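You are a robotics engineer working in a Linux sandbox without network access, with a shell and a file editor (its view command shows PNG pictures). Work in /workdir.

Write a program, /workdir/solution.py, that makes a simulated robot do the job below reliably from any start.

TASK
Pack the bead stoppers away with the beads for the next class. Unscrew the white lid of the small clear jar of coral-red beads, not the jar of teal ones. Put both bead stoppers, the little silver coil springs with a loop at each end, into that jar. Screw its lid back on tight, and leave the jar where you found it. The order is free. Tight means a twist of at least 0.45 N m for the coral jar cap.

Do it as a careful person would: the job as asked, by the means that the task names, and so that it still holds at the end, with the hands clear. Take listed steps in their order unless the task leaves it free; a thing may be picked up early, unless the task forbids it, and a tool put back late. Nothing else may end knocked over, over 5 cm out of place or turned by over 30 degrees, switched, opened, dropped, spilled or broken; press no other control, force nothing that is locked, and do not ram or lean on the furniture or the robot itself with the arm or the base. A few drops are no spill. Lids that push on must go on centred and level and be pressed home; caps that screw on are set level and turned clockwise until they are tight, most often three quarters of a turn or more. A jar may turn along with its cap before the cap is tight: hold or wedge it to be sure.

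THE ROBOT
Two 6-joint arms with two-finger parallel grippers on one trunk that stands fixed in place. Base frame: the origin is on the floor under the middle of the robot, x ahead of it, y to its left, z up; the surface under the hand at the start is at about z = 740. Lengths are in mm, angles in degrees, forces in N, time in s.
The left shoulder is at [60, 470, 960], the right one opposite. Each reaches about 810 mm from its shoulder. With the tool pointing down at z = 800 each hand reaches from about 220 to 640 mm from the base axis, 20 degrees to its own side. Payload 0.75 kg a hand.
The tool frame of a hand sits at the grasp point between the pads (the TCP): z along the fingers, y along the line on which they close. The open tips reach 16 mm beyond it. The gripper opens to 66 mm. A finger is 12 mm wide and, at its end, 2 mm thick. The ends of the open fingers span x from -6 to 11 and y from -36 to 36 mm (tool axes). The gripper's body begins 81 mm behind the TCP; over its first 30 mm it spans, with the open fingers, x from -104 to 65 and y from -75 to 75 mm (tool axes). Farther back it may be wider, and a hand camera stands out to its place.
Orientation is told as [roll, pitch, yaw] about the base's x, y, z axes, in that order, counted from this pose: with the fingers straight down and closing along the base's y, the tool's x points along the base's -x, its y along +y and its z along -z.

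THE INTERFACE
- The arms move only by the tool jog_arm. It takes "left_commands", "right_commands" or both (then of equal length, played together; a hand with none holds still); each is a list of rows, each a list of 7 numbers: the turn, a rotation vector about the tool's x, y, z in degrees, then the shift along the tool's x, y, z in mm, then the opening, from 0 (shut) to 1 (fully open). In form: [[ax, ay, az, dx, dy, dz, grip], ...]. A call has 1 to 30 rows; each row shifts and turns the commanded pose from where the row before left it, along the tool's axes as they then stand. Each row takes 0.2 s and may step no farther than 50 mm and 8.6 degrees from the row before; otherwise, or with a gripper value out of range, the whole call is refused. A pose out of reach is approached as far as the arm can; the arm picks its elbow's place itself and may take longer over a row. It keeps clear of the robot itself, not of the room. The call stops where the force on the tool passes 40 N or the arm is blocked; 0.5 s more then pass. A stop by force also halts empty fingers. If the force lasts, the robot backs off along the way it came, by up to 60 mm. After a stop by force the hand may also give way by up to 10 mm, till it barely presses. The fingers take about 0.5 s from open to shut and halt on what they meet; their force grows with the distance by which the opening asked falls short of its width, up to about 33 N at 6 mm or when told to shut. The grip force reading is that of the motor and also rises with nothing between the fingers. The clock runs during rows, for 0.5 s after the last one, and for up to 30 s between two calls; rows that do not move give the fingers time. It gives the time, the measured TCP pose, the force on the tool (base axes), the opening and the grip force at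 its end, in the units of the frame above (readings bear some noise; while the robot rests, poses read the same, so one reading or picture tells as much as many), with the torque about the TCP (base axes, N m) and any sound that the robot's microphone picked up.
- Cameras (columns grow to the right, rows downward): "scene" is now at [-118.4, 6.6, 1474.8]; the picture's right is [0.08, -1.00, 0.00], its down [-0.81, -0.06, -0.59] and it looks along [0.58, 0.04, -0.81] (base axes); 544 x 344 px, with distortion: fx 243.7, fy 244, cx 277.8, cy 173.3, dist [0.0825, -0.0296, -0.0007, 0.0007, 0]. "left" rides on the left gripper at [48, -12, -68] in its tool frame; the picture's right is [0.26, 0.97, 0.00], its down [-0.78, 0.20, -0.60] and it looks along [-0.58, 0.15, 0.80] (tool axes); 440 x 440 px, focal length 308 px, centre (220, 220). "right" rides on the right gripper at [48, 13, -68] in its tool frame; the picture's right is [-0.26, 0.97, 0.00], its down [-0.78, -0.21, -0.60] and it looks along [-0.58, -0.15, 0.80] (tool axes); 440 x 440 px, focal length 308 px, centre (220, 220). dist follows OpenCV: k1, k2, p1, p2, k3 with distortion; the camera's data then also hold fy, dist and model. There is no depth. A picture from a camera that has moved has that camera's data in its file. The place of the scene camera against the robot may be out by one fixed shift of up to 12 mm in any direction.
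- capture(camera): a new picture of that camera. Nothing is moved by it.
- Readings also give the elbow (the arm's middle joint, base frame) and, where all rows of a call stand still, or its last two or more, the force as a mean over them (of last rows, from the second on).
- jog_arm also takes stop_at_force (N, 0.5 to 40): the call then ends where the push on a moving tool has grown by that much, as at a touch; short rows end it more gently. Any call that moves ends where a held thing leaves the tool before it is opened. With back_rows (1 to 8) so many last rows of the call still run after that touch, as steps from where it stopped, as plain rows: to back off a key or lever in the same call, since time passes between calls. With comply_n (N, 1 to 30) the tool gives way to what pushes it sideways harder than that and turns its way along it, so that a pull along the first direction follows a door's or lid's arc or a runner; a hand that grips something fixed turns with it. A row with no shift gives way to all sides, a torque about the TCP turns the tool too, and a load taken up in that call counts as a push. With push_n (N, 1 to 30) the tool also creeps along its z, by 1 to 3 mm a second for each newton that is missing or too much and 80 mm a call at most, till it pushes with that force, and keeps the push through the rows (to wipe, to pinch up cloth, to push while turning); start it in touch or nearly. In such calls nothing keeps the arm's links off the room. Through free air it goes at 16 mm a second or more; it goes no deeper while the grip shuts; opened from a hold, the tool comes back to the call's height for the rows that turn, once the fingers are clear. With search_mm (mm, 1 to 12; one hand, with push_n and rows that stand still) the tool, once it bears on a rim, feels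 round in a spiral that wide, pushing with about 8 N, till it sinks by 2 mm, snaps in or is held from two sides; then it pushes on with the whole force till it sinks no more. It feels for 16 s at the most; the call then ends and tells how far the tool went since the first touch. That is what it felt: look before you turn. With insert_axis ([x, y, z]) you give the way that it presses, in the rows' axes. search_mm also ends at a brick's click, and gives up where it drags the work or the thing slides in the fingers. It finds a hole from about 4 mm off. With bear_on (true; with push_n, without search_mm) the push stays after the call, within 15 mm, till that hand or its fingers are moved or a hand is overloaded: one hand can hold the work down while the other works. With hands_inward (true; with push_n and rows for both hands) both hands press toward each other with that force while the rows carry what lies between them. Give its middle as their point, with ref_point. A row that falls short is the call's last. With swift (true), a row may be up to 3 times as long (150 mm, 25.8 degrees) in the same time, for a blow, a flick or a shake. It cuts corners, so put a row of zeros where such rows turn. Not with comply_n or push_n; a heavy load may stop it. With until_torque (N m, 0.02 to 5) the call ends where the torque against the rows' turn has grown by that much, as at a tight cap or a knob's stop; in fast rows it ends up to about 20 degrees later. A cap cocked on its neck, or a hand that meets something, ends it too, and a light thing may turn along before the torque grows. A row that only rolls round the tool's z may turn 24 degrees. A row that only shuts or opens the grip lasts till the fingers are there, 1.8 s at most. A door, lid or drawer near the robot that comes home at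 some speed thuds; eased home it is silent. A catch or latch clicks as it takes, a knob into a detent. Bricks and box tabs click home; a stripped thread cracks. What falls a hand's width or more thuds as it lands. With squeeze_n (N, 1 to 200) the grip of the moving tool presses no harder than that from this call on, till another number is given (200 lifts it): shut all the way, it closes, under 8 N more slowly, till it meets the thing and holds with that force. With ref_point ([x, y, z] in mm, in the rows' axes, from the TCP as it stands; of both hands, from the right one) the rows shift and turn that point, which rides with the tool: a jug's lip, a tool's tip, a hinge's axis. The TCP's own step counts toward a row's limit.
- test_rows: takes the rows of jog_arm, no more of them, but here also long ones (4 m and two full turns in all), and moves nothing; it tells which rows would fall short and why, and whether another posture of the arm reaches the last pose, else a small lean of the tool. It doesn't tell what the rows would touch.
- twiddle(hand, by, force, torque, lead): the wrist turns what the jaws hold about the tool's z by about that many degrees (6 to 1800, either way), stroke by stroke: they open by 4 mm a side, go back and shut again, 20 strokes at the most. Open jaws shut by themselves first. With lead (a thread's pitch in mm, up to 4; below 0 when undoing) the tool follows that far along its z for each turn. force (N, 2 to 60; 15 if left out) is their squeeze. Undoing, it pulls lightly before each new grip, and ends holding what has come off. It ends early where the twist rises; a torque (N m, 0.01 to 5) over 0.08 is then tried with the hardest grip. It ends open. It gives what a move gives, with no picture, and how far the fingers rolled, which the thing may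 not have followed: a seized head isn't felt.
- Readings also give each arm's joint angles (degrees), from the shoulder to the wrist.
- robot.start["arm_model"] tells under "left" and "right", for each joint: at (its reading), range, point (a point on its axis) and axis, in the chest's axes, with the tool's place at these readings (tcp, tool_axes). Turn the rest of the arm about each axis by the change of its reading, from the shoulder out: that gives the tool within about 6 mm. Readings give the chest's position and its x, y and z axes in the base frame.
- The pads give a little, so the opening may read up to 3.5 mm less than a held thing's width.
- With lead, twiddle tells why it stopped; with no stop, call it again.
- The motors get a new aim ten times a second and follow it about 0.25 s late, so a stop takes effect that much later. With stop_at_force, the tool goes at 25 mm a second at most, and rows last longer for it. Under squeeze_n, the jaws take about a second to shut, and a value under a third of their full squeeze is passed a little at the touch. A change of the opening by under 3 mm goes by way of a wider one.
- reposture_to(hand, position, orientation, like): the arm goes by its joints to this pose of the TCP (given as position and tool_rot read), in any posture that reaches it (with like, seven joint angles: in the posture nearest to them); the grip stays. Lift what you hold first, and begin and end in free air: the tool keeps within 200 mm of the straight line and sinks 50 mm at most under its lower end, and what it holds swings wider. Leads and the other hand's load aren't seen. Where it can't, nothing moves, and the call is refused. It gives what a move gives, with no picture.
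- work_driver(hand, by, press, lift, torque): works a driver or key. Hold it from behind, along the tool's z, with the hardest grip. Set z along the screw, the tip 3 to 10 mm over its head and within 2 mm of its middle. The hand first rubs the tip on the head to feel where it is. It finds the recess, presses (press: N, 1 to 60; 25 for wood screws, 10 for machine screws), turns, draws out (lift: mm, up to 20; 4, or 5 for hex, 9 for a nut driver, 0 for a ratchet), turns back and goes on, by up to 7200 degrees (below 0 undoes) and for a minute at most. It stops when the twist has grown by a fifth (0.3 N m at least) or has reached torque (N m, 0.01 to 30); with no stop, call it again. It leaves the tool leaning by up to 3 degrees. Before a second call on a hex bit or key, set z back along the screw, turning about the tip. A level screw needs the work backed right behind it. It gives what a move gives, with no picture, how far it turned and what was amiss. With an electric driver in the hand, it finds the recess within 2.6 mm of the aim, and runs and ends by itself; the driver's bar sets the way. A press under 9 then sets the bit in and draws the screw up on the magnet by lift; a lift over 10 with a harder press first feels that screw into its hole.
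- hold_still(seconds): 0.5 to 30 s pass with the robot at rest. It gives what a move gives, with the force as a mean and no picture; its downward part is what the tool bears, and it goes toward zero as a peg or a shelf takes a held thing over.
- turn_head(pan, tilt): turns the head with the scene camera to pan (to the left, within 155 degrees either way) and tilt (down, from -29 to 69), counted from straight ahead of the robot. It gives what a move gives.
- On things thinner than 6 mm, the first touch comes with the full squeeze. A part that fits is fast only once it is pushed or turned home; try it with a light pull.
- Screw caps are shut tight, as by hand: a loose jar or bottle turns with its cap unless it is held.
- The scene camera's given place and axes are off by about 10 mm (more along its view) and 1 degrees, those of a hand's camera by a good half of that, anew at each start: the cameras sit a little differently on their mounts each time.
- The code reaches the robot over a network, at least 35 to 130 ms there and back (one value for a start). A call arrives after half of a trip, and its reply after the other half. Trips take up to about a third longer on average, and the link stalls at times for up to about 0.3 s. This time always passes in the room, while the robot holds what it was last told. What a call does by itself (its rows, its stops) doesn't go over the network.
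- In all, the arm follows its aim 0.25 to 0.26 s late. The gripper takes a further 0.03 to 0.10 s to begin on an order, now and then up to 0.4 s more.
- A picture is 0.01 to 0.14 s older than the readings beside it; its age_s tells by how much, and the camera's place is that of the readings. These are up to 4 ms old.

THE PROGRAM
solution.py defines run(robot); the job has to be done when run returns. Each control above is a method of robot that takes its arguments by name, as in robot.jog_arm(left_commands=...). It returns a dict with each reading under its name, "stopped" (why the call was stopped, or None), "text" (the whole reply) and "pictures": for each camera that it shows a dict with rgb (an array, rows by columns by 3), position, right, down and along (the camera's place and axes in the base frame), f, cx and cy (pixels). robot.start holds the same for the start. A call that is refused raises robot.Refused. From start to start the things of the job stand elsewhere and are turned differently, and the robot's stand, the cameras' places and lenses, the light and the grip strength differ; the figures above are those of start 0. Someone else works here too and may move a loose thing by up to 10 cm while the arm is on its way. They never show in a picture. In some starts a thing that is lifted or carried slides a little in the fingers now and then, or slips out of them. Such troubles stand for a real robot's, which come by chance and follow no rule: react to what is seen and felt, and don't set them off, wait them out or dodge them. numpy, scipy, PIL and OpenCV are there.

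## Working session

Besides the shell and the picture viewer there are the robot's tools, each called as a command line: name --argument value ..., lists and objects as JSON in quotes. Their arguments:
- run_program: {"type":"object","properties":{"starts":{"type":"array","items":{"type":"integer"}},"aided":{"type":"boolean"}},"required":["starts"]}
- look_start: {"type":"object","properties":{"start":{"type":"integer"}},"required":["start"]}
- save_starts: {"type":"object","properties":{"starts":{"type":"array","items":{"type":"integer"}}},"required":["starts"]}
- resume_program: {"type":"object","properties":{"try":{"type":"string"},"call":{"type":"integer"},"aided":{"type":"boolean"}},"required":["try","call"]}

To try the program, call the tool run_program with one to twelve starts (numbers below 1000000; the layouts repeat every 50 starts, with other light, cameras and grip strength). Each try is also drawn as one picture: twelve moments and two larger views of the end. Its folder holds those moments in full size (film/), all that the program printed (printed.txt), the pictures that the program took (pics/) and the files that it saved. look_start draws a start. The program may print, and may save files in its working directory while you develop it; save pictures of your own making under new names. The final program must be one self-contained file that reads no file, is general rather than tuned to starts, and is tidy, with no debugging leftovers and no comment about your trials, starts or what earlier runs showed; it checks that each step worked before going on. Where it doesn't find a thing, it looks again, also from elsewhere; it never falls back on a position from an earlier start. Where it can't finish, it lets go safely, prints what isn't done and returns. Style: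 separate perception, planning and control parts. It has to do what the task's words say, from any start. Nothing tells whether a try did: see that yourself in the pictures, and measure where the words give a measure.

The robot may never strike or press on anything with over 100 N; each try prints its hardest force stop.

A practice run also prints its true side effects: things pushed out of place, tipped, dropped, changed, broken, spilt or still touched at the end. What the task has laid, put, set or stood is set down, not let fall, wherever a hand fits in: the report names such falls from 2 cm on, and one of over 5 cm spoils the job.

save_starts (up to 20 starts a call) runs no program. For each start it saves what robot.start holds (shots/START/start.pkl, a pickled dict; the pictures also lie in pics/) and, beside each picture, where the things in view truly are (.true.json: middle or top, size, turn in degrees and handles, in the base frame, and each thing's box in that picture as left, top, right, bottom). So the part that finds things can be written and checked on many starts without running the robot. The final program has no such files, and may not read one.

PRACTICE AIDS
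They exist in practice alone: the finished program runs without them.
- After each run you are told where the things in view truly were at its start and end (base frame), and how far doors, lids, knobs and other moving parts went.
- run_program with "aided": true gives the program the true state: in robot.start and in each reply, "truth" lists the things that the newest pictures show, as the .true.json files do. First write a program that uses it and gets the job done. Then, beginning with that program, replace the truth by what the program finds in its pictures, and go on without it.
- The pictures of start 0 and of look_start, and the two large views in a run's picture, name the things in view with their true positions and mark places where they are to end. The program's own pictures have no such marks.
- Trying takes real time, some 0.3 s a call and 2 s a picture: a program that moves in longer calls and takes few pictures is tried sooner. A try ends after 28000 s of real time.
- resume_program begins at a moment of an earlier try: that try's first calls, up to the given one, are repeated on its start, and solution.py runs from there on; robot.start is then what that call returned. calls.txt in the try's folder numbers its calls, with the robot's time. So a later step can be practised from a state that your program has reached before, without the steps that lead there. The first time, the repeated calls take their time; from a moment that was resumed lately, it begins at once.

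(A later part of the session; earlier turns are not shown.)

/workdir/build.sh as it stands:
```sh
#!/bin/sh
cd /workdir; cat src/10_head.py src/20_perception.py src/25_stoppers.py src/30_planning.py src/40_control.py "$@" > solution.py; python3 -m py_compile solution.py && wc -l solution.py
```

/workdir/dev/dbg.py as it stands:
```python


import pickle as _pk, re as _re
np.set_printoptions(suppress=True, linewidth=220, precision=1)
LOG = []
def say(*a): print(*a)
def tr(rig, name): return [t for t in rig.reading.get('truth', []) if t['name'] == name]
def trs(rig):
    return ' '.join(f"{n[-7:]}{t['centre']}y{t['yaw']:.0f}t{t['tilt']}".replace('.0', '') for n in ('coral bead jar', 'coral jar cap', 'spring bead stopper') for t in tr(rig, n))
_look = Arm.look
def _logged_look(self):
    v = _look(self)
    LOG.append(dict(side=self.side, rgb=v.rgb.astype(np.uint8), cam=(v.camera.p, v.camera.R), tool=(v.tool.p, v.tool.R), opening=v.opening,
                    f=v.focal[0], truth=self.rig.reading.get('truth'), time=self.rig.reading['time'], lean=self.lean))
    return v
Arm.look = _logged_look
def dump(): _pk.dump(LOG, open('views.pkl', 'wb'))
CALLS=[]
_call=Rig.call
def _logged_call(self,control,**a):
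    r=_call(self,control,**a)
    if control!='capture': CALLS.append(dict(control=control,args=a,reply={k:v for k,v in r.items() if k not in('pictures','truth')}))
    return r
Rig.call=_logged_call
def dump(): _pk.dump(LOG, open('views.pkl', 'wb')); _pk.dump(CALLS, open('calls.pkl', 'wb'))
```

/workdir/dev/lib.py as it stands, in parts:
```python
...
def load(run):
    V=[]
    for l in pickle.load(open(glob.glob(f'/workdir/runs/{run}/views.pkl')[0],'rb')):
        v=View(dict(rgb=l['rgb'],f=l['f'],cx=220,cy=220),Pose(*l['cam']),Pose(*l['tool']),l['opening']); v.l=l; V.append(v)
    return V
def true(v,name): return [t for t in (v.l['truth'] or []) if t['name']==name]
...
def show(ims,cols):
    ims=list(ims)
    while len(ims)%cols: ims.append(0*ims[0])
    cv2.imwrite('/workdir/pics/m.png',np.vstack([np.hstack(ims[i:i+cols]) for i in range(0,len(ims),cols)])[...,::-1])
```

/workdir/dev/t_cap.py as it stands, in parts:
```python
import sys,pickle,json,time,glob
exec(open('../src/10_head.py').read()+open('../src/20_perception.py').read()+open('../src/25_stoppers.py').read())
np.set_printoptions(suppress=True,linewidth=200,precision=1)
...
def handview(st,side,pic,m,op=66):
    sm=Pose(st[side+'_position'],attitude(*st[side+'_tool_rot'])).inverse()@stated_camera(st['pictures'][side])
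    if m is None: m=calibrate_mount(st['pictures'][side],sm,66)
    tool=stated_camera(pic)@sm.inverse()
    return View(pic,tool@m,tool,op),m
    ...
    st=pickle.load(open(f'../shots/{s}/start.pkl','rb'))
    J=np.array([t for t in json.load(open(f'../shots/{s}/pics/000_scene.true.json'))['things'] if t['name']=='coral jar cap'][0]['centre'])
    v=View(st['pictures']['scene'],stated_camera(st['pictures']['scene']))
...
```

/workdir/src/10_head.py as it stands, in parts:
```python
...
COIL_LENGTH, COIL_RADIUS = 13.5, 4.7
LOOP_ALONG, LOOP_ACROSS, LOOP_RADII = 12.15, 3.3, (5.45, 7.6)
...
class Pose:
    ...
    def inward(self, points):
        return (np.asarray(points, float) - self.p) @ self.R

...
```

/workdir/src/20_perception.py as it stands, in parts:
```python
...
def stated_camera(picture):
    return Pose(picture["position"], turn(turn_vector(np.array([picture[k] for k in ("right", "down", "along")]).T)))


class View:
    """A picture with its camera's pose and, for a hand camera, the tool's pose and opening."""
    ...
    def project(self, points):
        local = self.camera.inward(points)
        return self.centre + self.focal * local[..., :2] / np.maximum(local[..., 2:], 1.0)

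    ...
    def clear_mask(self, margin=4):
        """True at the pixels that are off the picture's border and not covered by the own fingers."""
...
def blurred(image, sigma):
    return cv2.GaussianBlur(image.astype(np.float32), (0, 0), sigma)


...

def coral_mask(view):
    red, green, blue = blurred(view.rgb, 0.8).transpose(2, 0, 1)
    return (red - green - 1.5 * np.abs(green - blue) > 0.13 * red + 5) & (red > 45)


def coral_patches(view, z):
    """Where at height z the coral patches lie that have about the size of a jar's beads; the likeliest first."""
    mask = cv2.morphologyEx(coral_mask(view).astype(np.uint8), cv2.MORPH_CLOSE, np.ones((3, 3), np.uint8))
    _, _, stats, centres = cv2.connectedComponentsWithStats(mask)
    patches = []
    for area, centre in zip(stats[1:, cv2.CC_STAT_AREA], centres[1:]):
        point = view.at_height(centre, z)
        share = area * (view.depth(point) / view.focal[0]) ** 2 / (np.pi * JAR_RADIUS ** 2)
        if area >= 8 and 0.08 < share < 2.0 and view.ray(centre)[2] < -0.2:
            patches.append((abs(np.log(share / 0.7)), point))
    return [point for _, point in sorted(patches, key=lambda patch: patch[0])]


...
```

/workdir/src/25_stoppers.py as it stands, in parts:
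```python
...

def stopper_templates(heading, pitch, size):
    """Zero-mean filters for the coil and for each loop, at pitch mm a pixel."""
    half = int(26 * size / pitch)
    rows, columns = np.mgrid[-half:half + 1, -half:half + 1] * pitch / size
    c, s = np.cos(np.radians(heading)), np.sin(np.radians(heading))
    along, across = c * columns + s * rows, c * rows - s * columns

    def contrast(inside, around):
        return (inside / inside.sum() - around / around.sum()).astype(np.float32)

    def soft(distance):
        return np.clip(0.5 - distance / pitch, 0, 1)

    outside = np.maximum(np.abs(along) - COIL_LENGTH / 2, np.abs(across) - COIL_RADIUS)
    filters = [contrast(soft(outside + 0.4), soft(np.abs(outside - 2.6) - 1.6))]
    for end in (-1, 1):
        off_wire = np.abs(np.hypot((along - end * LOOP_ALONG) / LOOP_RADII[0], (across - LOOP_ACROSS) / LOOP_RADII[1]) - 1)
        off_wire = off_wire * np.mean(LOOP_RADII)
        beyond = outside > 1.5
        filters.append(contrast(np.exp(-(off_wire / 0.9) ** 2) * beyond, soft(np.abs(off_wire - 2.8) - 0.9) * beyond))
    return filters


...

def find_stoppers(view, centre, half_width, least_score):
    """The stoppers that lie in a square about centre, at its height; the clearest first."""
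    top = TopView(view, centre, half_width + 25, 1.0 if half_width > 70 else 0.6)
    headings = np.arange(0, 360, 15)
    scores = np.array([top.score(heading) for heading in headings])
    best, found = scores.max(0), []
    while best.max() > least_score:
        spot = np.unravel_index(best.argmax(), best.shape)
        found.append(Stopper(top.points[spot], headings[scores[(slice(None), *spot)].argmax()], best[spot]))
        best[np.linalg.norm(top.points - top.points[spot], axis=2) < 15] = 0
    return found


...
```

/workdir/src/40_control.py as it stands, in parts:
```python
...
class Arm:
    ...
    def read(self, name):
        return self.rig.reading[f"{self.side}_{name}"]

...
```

View /workdir/pics/m.png

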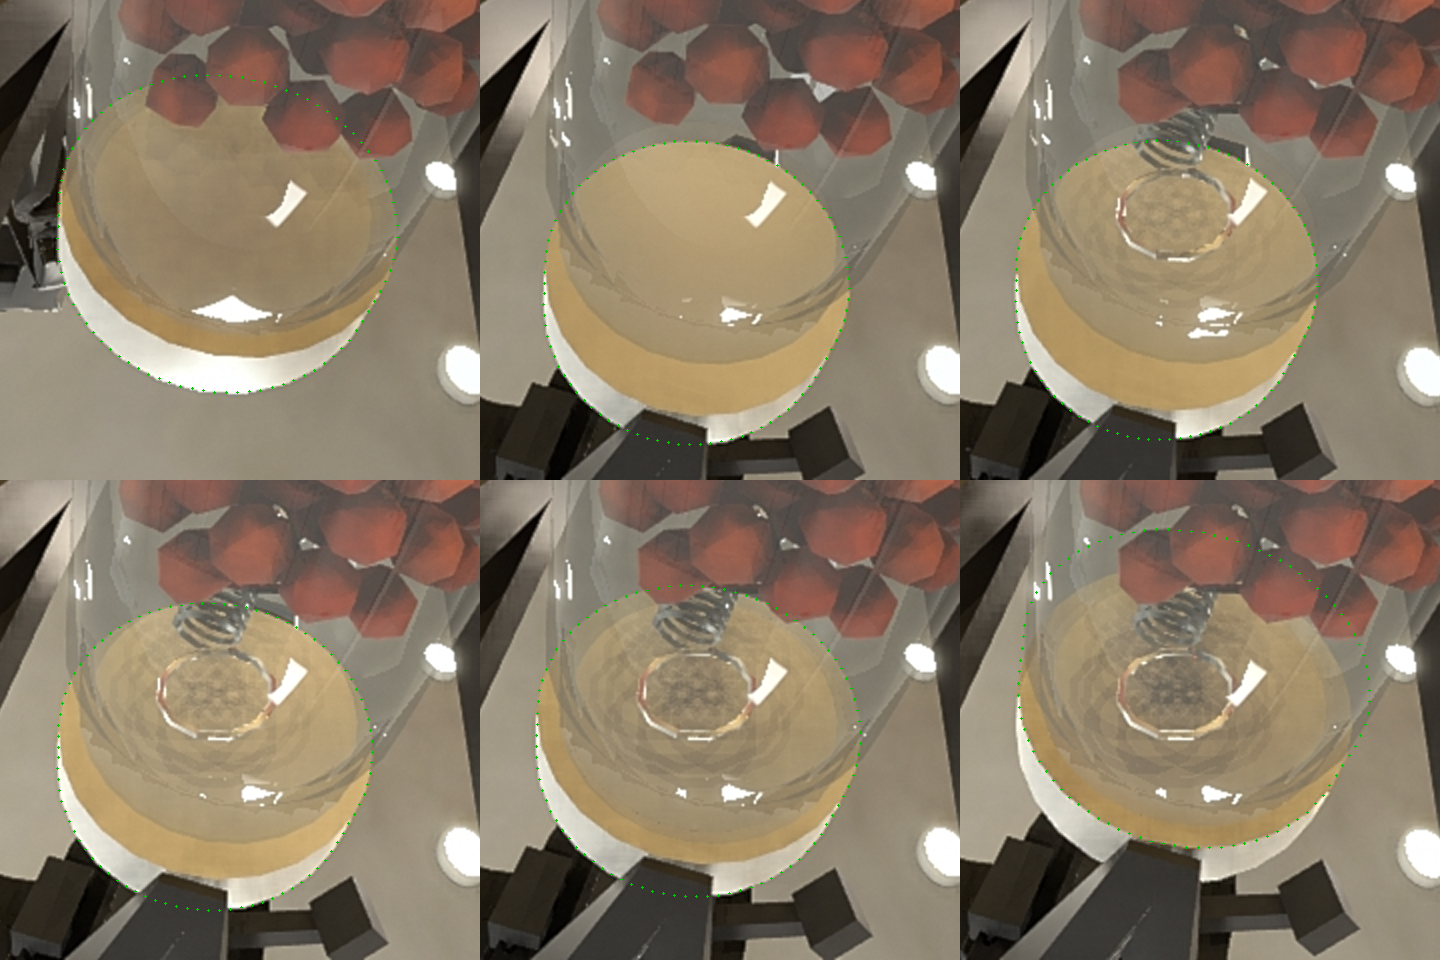

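```bash
cd /workdir && tail -3 runs/008_start0/calls.txt && cat > dev/exp4.py <<'E'


def run(robot):
    try: exp(robot)
    finally: dump()
def exp(robot):
    np.set_printoptions(precision=2)
    robot.start.update({k:v for k,v in robot.hold_still(seconds=0.5).items() if k!='pictures'})
    def j(rows,**o):
        r=robot.jog_arm(right_commands=rows,**o); return r
    def rep(r,t=False):
        s=''
        if t:
            tt=robot.capture(camera='left')['truth']; s=[(x['centre'],x['yaw'],x['tilt']) for x in tt if 'coral' in x['name']]
        print(r['right_joint angles'][6],r['right_position'][2],r['right_ft_force'][2],r['right_ft_torque'][2],'L',r['left_tool_rot'],r['stopped'] and r['stopped'][:90],[l for l in r['text'].split('\n') if 'sound' in l or 'heard' in l or 'crack' in l],s)
    rep(j([[0,0,0,0,0,0,0]]),True)
    for i in range(11):
        r=j([[0,0,7.5,0,0,0.07,0]]*4,until_torque=0.35); rep(r,i%3==0 or i>8)
        if r['stopped']: break
    j([[0,0,0,0,0,0,1]]*2); rep(j([[0,0,-20,0,0,0,1]]*8)); rep(j([[0,0,0,0,0,0,0]]*2),True)
    for i in range(16):
        r=j([[0,0,1.5,0,0,0,0]]*(2 if i<10 else 8)); rep(r,i%3==0)
    rep(j([[0,0,0,0,0,0,1]]*2),True)
    j([[0,0,0,0,0,-10,1]]*5); robot.jog_arm(left_commands=[[0,0,0,0,0,0,1]]*3+[[0,0,0,0,0,-10,1]]*6)
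E
./build.sh dev/dbg.py dev/exp4.py
```

```text
177 255.2 s capture
178 257.8 s jog_arm
179 257.9 s capture
799 solution.py
```

resume_program --try "008_start0" --call 178 --aided true

```text
start 0: the program ran to its end; ended at 308 s after 45 calls; force stops 0; side effects: none; picture: runs/010_start0/film.png
truly, at the start (base frame, mm): coral bead jar middle [350.0, -150.0, 836.0], turned -90.0 degrees; spring bead stopper middle [418.0, 144.0, 745.0], turned 5.0 degrees; spring bead stopper middle [439.0, 37.0, 745.0], turned -92.0 degrees; coral jar cap middle [350.0, -150.0, 869.0], turned -90.0 degrees; acrylic block middle [350.0, -150.0, 770.0], turned -90.0 degrees; silver band ring middle [500.0, 50.0, 742.0], turned -90.0 degrees; silver signet ring middle [500.0, 10.0, 744.0], turned -90.0 degrees; repair dish middle [540.0, 160.0, 752.0], turned -90.0 degrees; silver bangle middle [570.0, 30.0, 743.0], turned -90.0 degrees; round resin pendant middle [530.0, -110.0, 742.0], turned -90.0 degrees; oval resin pendant middle [530.0, -170.0, 742.0], turned -90.0 degrees; bead dish middle [515.0, 310.0, 757.0], turned -90.0 degrees
truly, at the end (base frame, mm): coral bead jar middle [341.0, -135.0, 836.0], turned -180.0 degrees; spring bead stopper middle [346.0, -138.0, 840.0], turned 64.0 degrees; coral jar cap middle [341.0, -135.0, 869.0], turned -121.0 degrees; acrylic block middle [350.0, -150.0, 770.0], turned -90.0 degrees; silver signet ring middle [500.0, 10.0, 744.0], turned -90.0 degrees; round resin pendant middle [530.0, -110.0, 742.0], turned -90.0 degrees; oval resin pendant middle [530.0, -170.0, 742.0], turned -90.0 degrees; silver bangle middle [570.0, 30.0, 743.0], turned -90.0 degrees; repair dish middle [540.0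, 160.0, 752.0], turned -90.0 degrees; hand mirror middle [585.0, -315.0, 746.0], turned 0.0 degrees; lamp timer key middle [760.0, -160.0, 826.0], slid to -0.0 (shut 0.0, open 2.0); lamp tray middle [765.0, -160.0, 759.0], slid to 0.0 (shut 0.0, open 100.0)
truly, parts that move: lamp timer key slides from 0 (shut) to 2 (open) mm: -0 at the start, -0 to -0 on the way, -0 at the end; cleaner start key slides from 0 (shut) to 2 (open) mm: -0 at the start, -0 to -0 on the way, -0 at the end; lamp tray slides from 0 (shut) to 100 (open) mm: 0 at the start, 0 to 0 on the way, 0 at the end; cleaner lid turns from 0 (shut) to 100 (open) degrees: -0 at the start, -0 to -0 on the way, -0 at the end
155.3, -88.1, 140.4] None [] [([348.0, -151.0, 837.0], -90.0, 0), ([348.0, -151.0, 874.0], -121.0, 0)]
-139.2 883.7 0.7 0.07 L [160.4, -88.1, 135.3] None [] [([349.0, -151.0, 838.0], -90.0, 0), ([348.0, -150.0, 874.0], -150.0, 0)]
-109.2 883.6 0.0 0.04 L [166.7, -88.2, 129.0] None [] 
-79.1 883.4 2.7 0.0 L [168.6, -88.2, 127.2] None [] 
-49.0 883.3 -1.1 0.07 L [173.6, -88.2, 122.2] None [] [([350.0, -150.0, 838.0], -89.0, 1), ([350.0, -150.0, 873.0], 120.0, 1)]
-19.1 883.2 0.9 0.05 L [176.3, -88.1, 119.5] None [] 
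10.7 883.1 1.6 0.1 L [174.4, -88.1, 121.4] None [] 
40.9 882.9 2.3 0.1 L [168.2, -88.0, 127.5] None [] [([349.0, -151.0, 839.0], -90.0, 1), ([350.0, -151.0, 873.0], 30.0, 1)]
71.1 882.7 1.6 0.09 L [161.2, -87.9, 134.5] None [] 
95.6 882.5 1.5 -0.83 L [150.4, -87.7, 145.4] stopped in row 4 (right hand): the torque grew by the amount asked; the commanded pose is  [] 
-67.3 882.5 -0.5 -0.04 L [148.9, -87.8, 146.9] None [] 
-67.6 882.3 -0.1 0.01 L [148.6, -87.8, 147.3] None [] [([351.0, -149.0, 838.0], -91.0, 1), ([351.0, -149.0, 872.0], -25.0, 1)]
-67.4 882.3 0.3 0.58 L [148.5, -87.9, 147.3] None [] [([351.0, -149.0, 838.0], -91.0, 1), ([350.0, -149.0, 872.0], -25.0, 1)]
-65.3 882.1 0.8 0.96 L [145.7, -87.8, 150.0] None [] 
-62.7 882.0 -0.1 0.94 L [145.4, -87.8, 150.2] None [] 
-58.0 881.9 -0.1 0.55 L [147.9, -87.9, 147.6] None [] [([348.0, -147.0, 838.0], -98.0, 1), ([348.0, -147.0, 872.0], -35.0, 1)]
-55.3 882.1 -0.7 0.64 L [147.8, -87.9, 147.7] None [] 
-52.8 882.1 -0.1 0.81 L [147.0, -87.9, 148.5] None [] 
-50.3 882.2 -0.5 0.9 L [146.4, -87.8, 149.1] None [] [([346.0, -145.0, 838.0], -103.0, 1), ([347.0, -146.0, 872.0], -42.0, 1)]
-47.3 882.2 -0.2 0.9 L [145.3, -87.8, 150.1] None [] 
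-44.1 882.2 0.9 0.8 L [144.7, -87.8, 150.8] None [] 
-41.8 882.2 0.0 1.07 L [143.1, -87.7, 152.4] None [] [([347.0, -146.0, 838.0], -108.0, 1), ([347.0, -146.0, 872.0], -50.0, 1)]
-28.9 882.2 -0.1 0.79 L [144.7, -87.8, 150.8] None [] 
-17.2 882.6 0.1 0.95 L [141.3, -87.6, 154.2] None [] 
-5.0 882.8 0.9 0.94 L [141.9, -87.5, 153.5] None [] [([342.0, -139.0, 839.0], -144.0, 2), ([342.0, -140.0, 872.0], -86.0, 2)]
6.1 883.1 -0.2 0.88 L [139.2, -87.3, 156.2] None [] 
17.8 883.0 -0.3 1.07 L [138.7, -87.2, 156.8] None [] 
30.3 883.2 0.7 0.91 L [139.4, -87.2, 156.0] None [] [([342.0, -138.0, 839.0], -179.0, 2), ([341.0, -139.0, 873.0], -121.0, 2)]
33.8 883.1 1.9 0.14 L [149.1, -87.6, 146.7] None [] [([343.0, -138.0, 839.0], -179.0, 3), ([344.0, -140.0, 872.0], -121.0, 3)]
```

```bash
cd /workdir && python3 - <<'E'
s=open('src/25_stoppers.py').read()
a=s.index('def stopper_templates'); b=s.index('def find_stoppers')
new='''def stopper_filters(heading, pitch, size):
    """Filters at pitch mm a pixel: for each half of the coil, for each loop and for the bare table around them."""
    half = int(25 * size / pitch)
    rows, columns = np.mgrid[-half:half + 1, -half:half + 1] * pitch / size
    c, s = np.cos(np.radians(heading)), np.sin(np.radians(heading))
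    along, across = c * columns + s * rows, c * rows - s * columns

    def mean_over(weight):
        return (weight / weight.sum()).astype(np.float32)

    def soft(distance):
        return np.clip(0.5 - distance / pitch, 0, 1)

    off_coil = np.maximum(np.abs(along) - COIL_LENGTH / 2, np.abs(across) - COIL_RADIUS)
    off_wire = np.mean(LOOP_RADII) * np.abs(
        np.hypot((np.abs(along) - LOOP_ALONG) / LOOP_RADII[0], (across - LOOP_ACROSS) / LOOP_RADII[1]) - 1)
    beside_coil = mean_over(soft(np.abs(off_coil - 2.6) - 1.6))
    coils, loops = [], []
    for end in (-1, 1):
        beyond = (off_coil > 1.5) & (end * along > 0)
        coils.append(mean_over(soft(off_coil + 0.4) * soft(-end * along)) - beside_coil)
        loops.append(mean_over(np.exp(-(off_wire / 0.9) ** 2) * beyond) - mean_over(soft(np.abs(off_wire - 2.8) - 0.9) * beyond))
    return coils, loops, mean_over((off_coil > 4) & (off_wire > 3) & (np.hypot(along / 25, (across - 2) / 18) < 1))


class TopView:
    """A square of a level plane as seen from above: how dark and how metallic each spot is against the wood."""

    def __init__(self, view, centre, half_width, pitch):
        steps = np.arange(-half_width, half_width + pitch / 2, pitch)
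        self.points = centre + np.stack([*np.meshgrid(steps, steps), np.zeros((len(steps),) * 2)], -1)
        self.pitch = pitch
        pixels = view.project(self.points).astype(np.float32)
        clear = cv2.remap(view.clear_mask(2).astype(np.uint8), pixels, None, cv2.INTER_NEAREST) > 0
        clear &= view.camera.inward(self.points)[..., 2] > 30
        rgb = cv2.remap(view.rgb, pixels, None, cv2.INTER_LINEAR, borderMode=cv2.BORDER_REPLICATE)
        rgb[~clear] = np.median(rgb[clear], 0) if clear.any() else 0
        wood = cv2.medianBlur(rgb.astype(np.uint8), 2 * int(14 / pitch) + 1).astype(np.float32) + 5
        ratio = (rgb + 5) / wood
        self.dark = np.clip(1 - ratio[..., 0], -0.1, 0.7) * clear
        self.metal = np.clip(ratio[..., 2] - ratio[..., 0], -0.05, 0.4) * clear
        self.clutter = np.clip(np.abs(self.dark) + np.abs(self.metal) - 0.08, 0, 0.4)
        self.on_wood = clear & (wood[..., 0] > 1.08 * wood[..., 2])

    def parts(self, heading, size=1.0):
        coils, loops, around = stopper_filters(heading, self.pitch, size)
        coil = np.minimum(*[cv2.filter2D(self.dark, -1, half) for half in coils])
        loop = np.minimum(*[cv2.filter2D(self.metal, -1, wire) for wire in loops])
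        return coil, loop, cv2.filter2D(self.clutter, -1, around)

    def score(self, heading, size=1.0):
        """How well each spot fits a stopper at that heading."""
        coil, loop, clutter = self.parts(heading, size)
        return (np.sqrt(np.clip(coil, 0, None) * np.clip(loop + 0.01, 0, None)) - KC * clutter) * self.on_wood
KC=1.0


'''
open('src/25_stoppers.py','w').write(s[:a]+new+s[b:])
E
cat > dev/t_st3.py <<'E'
from lib import *
from t_cap import handview
rows=[]
def feats(v,centre,hw,boxes,tag):
    top=TopView(v,centre,hw,1.0); H=np.arange(0,360,15); P=np.array([top.parts(h) for h in H])
    S=np.sqrt(np.clip(P[:,0],0,None)*np.clip(P[:,1]+.01,0,None))*top.on_wood; best=S.max(0)
    while best.max()>0.04:
        sp=np.unravel_index(best.argmax(),best.shape); k=S[(slice(None),*sp)].argmax(); u=v.project(top.points[sp])
        rows.append((tag,any(b[0]<u[0]<b[2] and b[1]<u[1]<b[3] for b in boxes),best[sp],*P[(k,slice(None),*sp)],*top.points[sp][:2]))
        best[np.linalg.norm(top.points-top.points[sp],axis=2)<15]=0
n=0
for s in range(40):
    st=pickle.load(open(f'../shots/{s}/start.pkl','rb'))
    B=[t['box'] for t in json.load(open(f'../shots/{s}/pics/000_left.true.json'))['things'] if 'stopper' in t['name'] and 'box' in t]; n+=len(B)
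    v,m=handview(st,'left',st['pictures']['left'],None); feats(v,np.array([420,100,745.]),240,B,s)
R=np.array(rows,float); np.save('st_rows.npy',R); T=R[R[:,1]>0]; F=R[R[:,1]==0]
print(n,len(T),len(F))
for name,A in (('true',T),('false',F)):
    print(name); print((np.percentile(A[:,2:6],[0,5,25,50,75,95,100],axis=0)*100))
for kc in (0,.5,1,1.5,2,3):
    print(kc,np.sort(T[:,2]-kc*T[:,5])[:8]*100,np.sort(F[:,2]-kc*F[:,5])[-8:]*100)
E
cd dev; time python3 t_st3.py
```

```text
80 81 1644
true
[[ 4.4  7.2  0.3  0.2]
 [ 9.7 21.7  2.2  0.2]
 [14.2 27.6  5.3  0.5]
 [16.1 32.2  7.9  0.8]
 [19.3 36.5 10.3  1. ]
 [23.5 41.4 14.4  2.1]
 [24.2 43.9 16.1  3.9]]
false
[[ 4.   2.5 -0.1  0. ]
 [ 4.1  4.8  0.6  1.4]
 [ 4.8  8.   1.5  3.2]
 [ 5.9 10.6  2.5  4.2]
 [ 7.3 15.   3.5  5.9]
 [ 9.9 29.   5.2  8.8]
 [14.4 45.7  7.8 16.6]]
0 [ 4.4  4.5  6.4  9.3  9.7 10.7 11.1 11.2] [12.8 13.  13.1 13.3 13.3 13.9 14.1 14.4]
0.5 [ 2.4  2.7  6.   8.6  9.3 10.6 10.6 10.9] [10.1 10.2 10.2 10.3 10.4 10.7 11.  11.5]
1 [ 0.5  0.9  5.5  7.9  9.   9.5 10.4 10.5] [8.5 8.6 8.8 8.9 9.1 9.2 9.3 9.8]
1.5 [-1.5 -0.8  5.1  7.2  8.4  8.6  9.9 10. ] [7.9 8.  8.1 8.1 8.2 8.4 8.6 8.8]
2 [-3.4 -2.6  4.6  6.5  7.3  8.3  9.1  9.4] [7.4 7.5 7.7 7.8 7.9 8.  8.1 8.4]
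3 [-7.3 -6.2  3.8  5.1  5.1  7.4  7.6  8.2] [6.5 6.7 6.8 6.8 7.3 7.4 7.5 8.1]
real	1m25.784s
user	1m21.691s
sys	0m4.076s
```

```bash
cd /workdir && cat > dev/t_st4.py <<'E'
from lib import *
from t_cap import handview
R=np.load('st_rows.npy'); sc=R[:,2]-1.5*R[:,5]; T=np.where(R[:,1]>0)[0]; F=np.where(R[:,1]==0)[0]
ims=[]
for i in list(T[np.argsort(sc[T])[:10]])+list(F[np.argsort(-sc[F])[:30]]):
    st=pickle.load(open(f'../shots/{int(R[i,0])}/start.pkl','rb')); v,m=handview(st,'left',st['pictures']['left'],None)
    im=cv2.resize(cv2.getRectSubPix(v.rgb.astype(np.uint8),(50,50),tuple(v.project([*R[i,6:8],745.]))),None,fx=3,fy=3,interpolation=cv2.INTER_CUBIC)
    cv2.putText(im,f'{int(R[i,0])} {sc[i]*100:.0f} c{R[i,3]*100:.0f} l{R[i,4]*100:.0f} k{R[i,5]*100:.1f}',(1,10),0,0.38,(0,0,255),1)
    cv2.putText(im,f'{R[i,6]:.0f},{R[i,7]:.0f}',(1,145),0,0.38,(0,0,255),1); ims.append(im)
show(ims,10)
E
cd dev; python3 t_st4.py
```

```text
(no output)
```

View /workdir/pics/m.png

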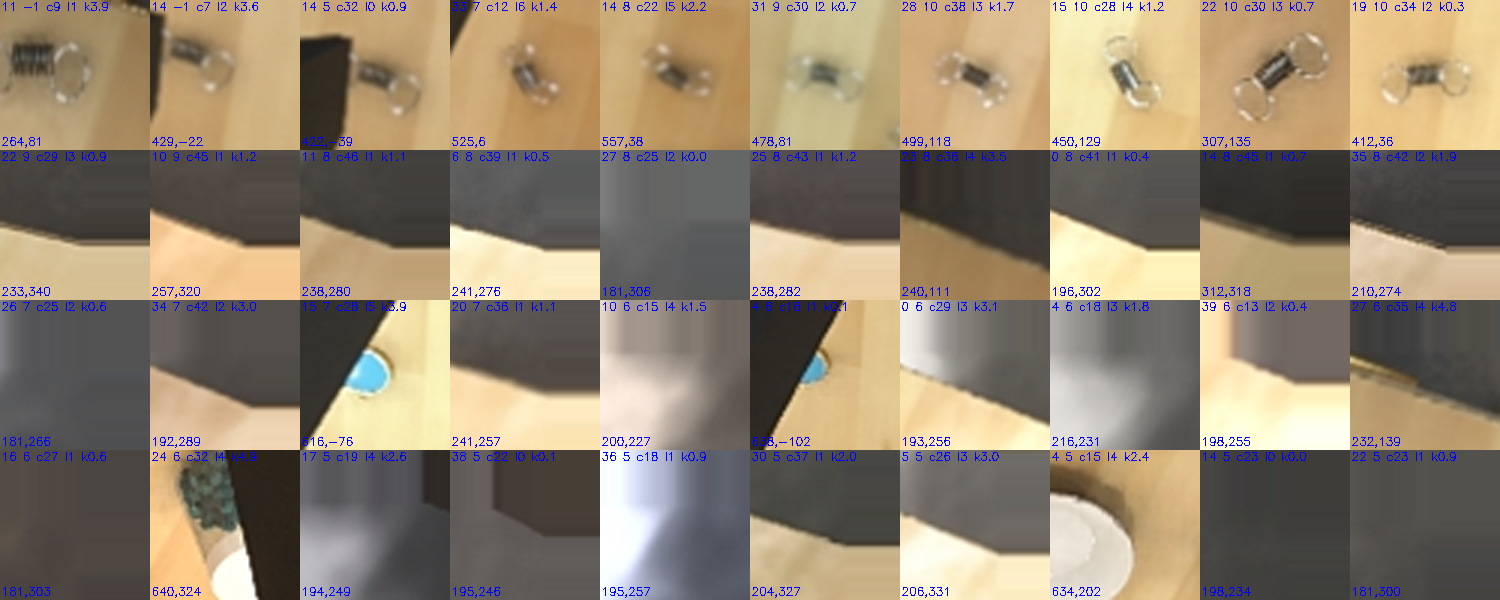

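```bash
cd /workdir && python3 - <<'E'
s=open('src/25_stoppers.py').read()
s=s.replace("self.clutter = np.clip(np.abs(self.dark) + np.abs(self.metal) - 0.08, 0, 0.4)","self.clutter = np.where(clear, np.clip(np.abs(self.dark) + np.abs(self.metal) - 0.08, 0, 0.4), 0.2)")
open('src/25_stoppers.py','w').write(s)
E
cd dev; python3 t_st3.py | tail -6
cat > t_bead.py <<'E'
from lib import *
from t_cap import handview
px=[];tiles=[]
for s in range(40):
    st=pickle.load(open(f'../shots/{s}/start.pkl','rb'))
    vs=View(st['pictures']['scene'],stated_camera(st['pictures']['scene']))
    b=[t for t in json.load(open(f'../shots/{s}/pics/000_scene.true.json'))['things'] if t['name']=='coral bead jar'][0]['box']
    c=((b[0]+b[2])/2,(b[1]+b[3])/2)
    r,g,bl=np.log(blurred(vs.rgb,0.8)+8).transpose(2,0,1)
    red=(r-g)-0.9*np.abs(g-bl)
    a=cv2.getRectSubPix(vs.rgb.astype(np.uint8),(36,36),c); mm=cv2.getRectSubPix(np.clip(red*600,0,255).astype(np.uint8),(36,36),c)
    t=cv2.resize(np.hstack([a,np.dstack([mm]*3)]),None,fx=2.5,fy=2.5,interpolation=cv2.INTER_NEAREST); cv2.putText(t,f'{s} {mm.max()/600:.2f}',(92,10),0,.4,(255,255,0),1); tiles.append(t)
show(tiles,8)
E
python3 t_bead.py
```

```text
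0 [ 4.4  4.5  6.4  9.3  9.7 10.7 11.1 11.2] [12.8 13.  13.1 13.3 13.3 13.9 14.1 14.4]
0.5 [ 1.3  2.4  2.7  8.6  9.3 10.6 10.6 10.9] [8.2 8.2 8.2 8.4 8.4 8.4 8.7 9.4]
1 [-1.8 -1.7  0.9  7.9  8.9  9.   9.5 10.4] [5.9 6.1 6.2 6.3 6.3 6.4 6.4 6.8]
1.5 [-5.7 -4.9 -0.8  6.4  7.2  8.4  8.6  9.9] [4.5 4.5 4.5 4.6 5.  5.  5.1 5.2]
2 [-9.8 -8.  -2.6  4.   6.5  7.3  8.3  9.1] [3.8 4.  4.1 4.2 4.3 4.3 4.4 4.4]
3 [-17.9 -14.3  -6.2  -1.    5.1   5.1   7.4   7.6] [2.7 2.7 3.5 3.6 4.  4.  4.2 4.4]
```

View /workdir/pics/m.png

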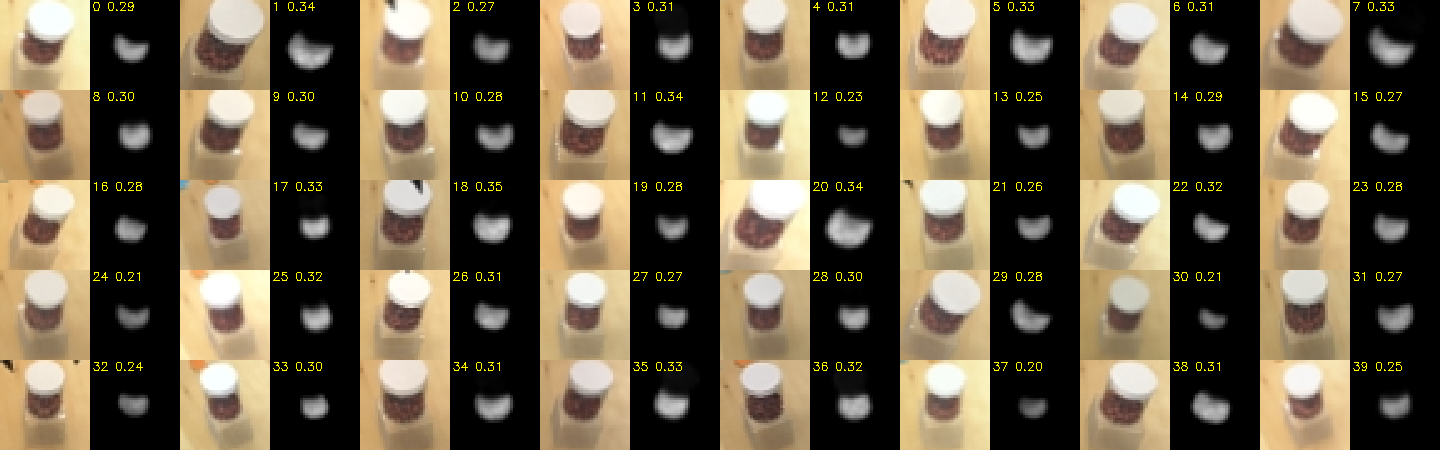

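```bash
cd /workdir && python3 - <<'E'
s=open('src/25_stoppers.py').read()
s=s.replace('''    def parts(self, heading, size=1.0):
        coils''','''    def score(self, heading, size=1.0):
        """How well each spot fits a stopper at that heading."""
        coils''')
a=s.index("        return coil, loop, cv2.filter2D"); b=s.index("def find_stoppers")
s=s[:a]+'''        clutter = cv2.filter2D(self.clutter, -1, around)
        return (np.sqrt(np.clip(coil, 0, None) * np.clip(loop + 0.01, 0, None)) - 1.5 * clutter) * self.on_wood


'''+s[b:]
open('src/25_stoppers.py','w').write(s)
s=open('src/20_perception.py').read()
a=s.index("def coral_mask"); b=s.index("def coral_patches")
s=s[:a]+'''def coral_mask(view):
    rgb = blurred(view.rgb, 0.8)
    red, green, blue = np.log(rgb + 8).transpose(2, 0, 1)
    return (red - green - 0.9 * np.abs(green - blue) > 0.13) & (rgb[..., 0] > 40) & view.clear_mask(1)


'''+s[b:]
open('src/20_perception.py','w').write(s)
E
cat > dev/t5.py <<'E'
from lib import *
from t_cap import handview
bad=0
for s in range(40):
    st=pickle.load(open(f'../shots/{s}/start.pkl','rb'))
    vs=View(st['pictures']['scene'],stated_camera(st['pictures']['scene']))
    J=np.array([t for t in json.load(open(f'../shots/{s}/pics/000_scene.true.json'))['things'] if t['name']=='coral bead jar'][0]['centre'])
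    C=[(c-J)[:2].round().tolist() for c in coral_patches(vs,816) if np.linalg.norm(c[:2]-[60,-470])<750]
    print(s,C,end=' | ' if s%3<2 else '\n')
V=load('008_start0'); ims=[]
for i in (0,1,3,5,19,20,24,35,36,37,42,7):
    im=V[i].rgb.astype(np.uint8); m=coral_mask(V[i]); im[m]=(im[m]//2+[0,120,0]); ims.append(im[:330,50:390])
show(ims,4)
E
cd dev; python3 t5.py
```

```text
0 [[-30.0, 18.0]] | 1 [[-6.0, 31.0]] | 2 [[-18.0, -9.0]]
3 [[-13.0, 2.0]] | 4 [[-36.0, 0.0]] | 5 [[21.0, -2.0]]
6 [[14.0, 12.0]] | 7 [[12.0, -8.0]] | 8 [[2.0, 17.0]]
9 [[-19.0, 2.0]] | 10 [[5.0, 16.0]] | 11 [[-18.0, -2.0]]
12 [[-17.0, -8.0]] | 13 [[-16.0, 11.0]] | 14 [[-12.0, -1.0]]
15 [[-28.0, -4.0]] | 16 [[-6.0, 4.0]] | 17 [[-12.0, 23.0]]
18 [[-18.0, 14.0]] | 19 [[-13.0, -19.0]] | 20 [[3.0, 5.0]]
21 [[-8.0, 5.0]] | 22 [[-8.0, 6.0]] | 23 [[-11.0, 39.0]]
24 [[5.0, -7.0]] | 25 [[-16.0, 19.0]] | 26 [[-14.0, 7.0]]
27 [[5.0, -27.0]] | 28 [[-5.0, -3.0]] | 29 [[-10.0, 4.0]]
30 [[4.0, 6.0]] | 31 [[-23.0, -5.0]] | 32 [[-3.0, 3.0]]
33 [[3.0, -13.0]] | 34 [[4.0, -10.0]] | 35 [[20.0, 7.0]]
36 [[-3.0, 18.0]] | 37 [[-6.0, -22.0]] | 38 [[15.0, -22.0]]
39 [[-10.0, 24.0]] | 
```

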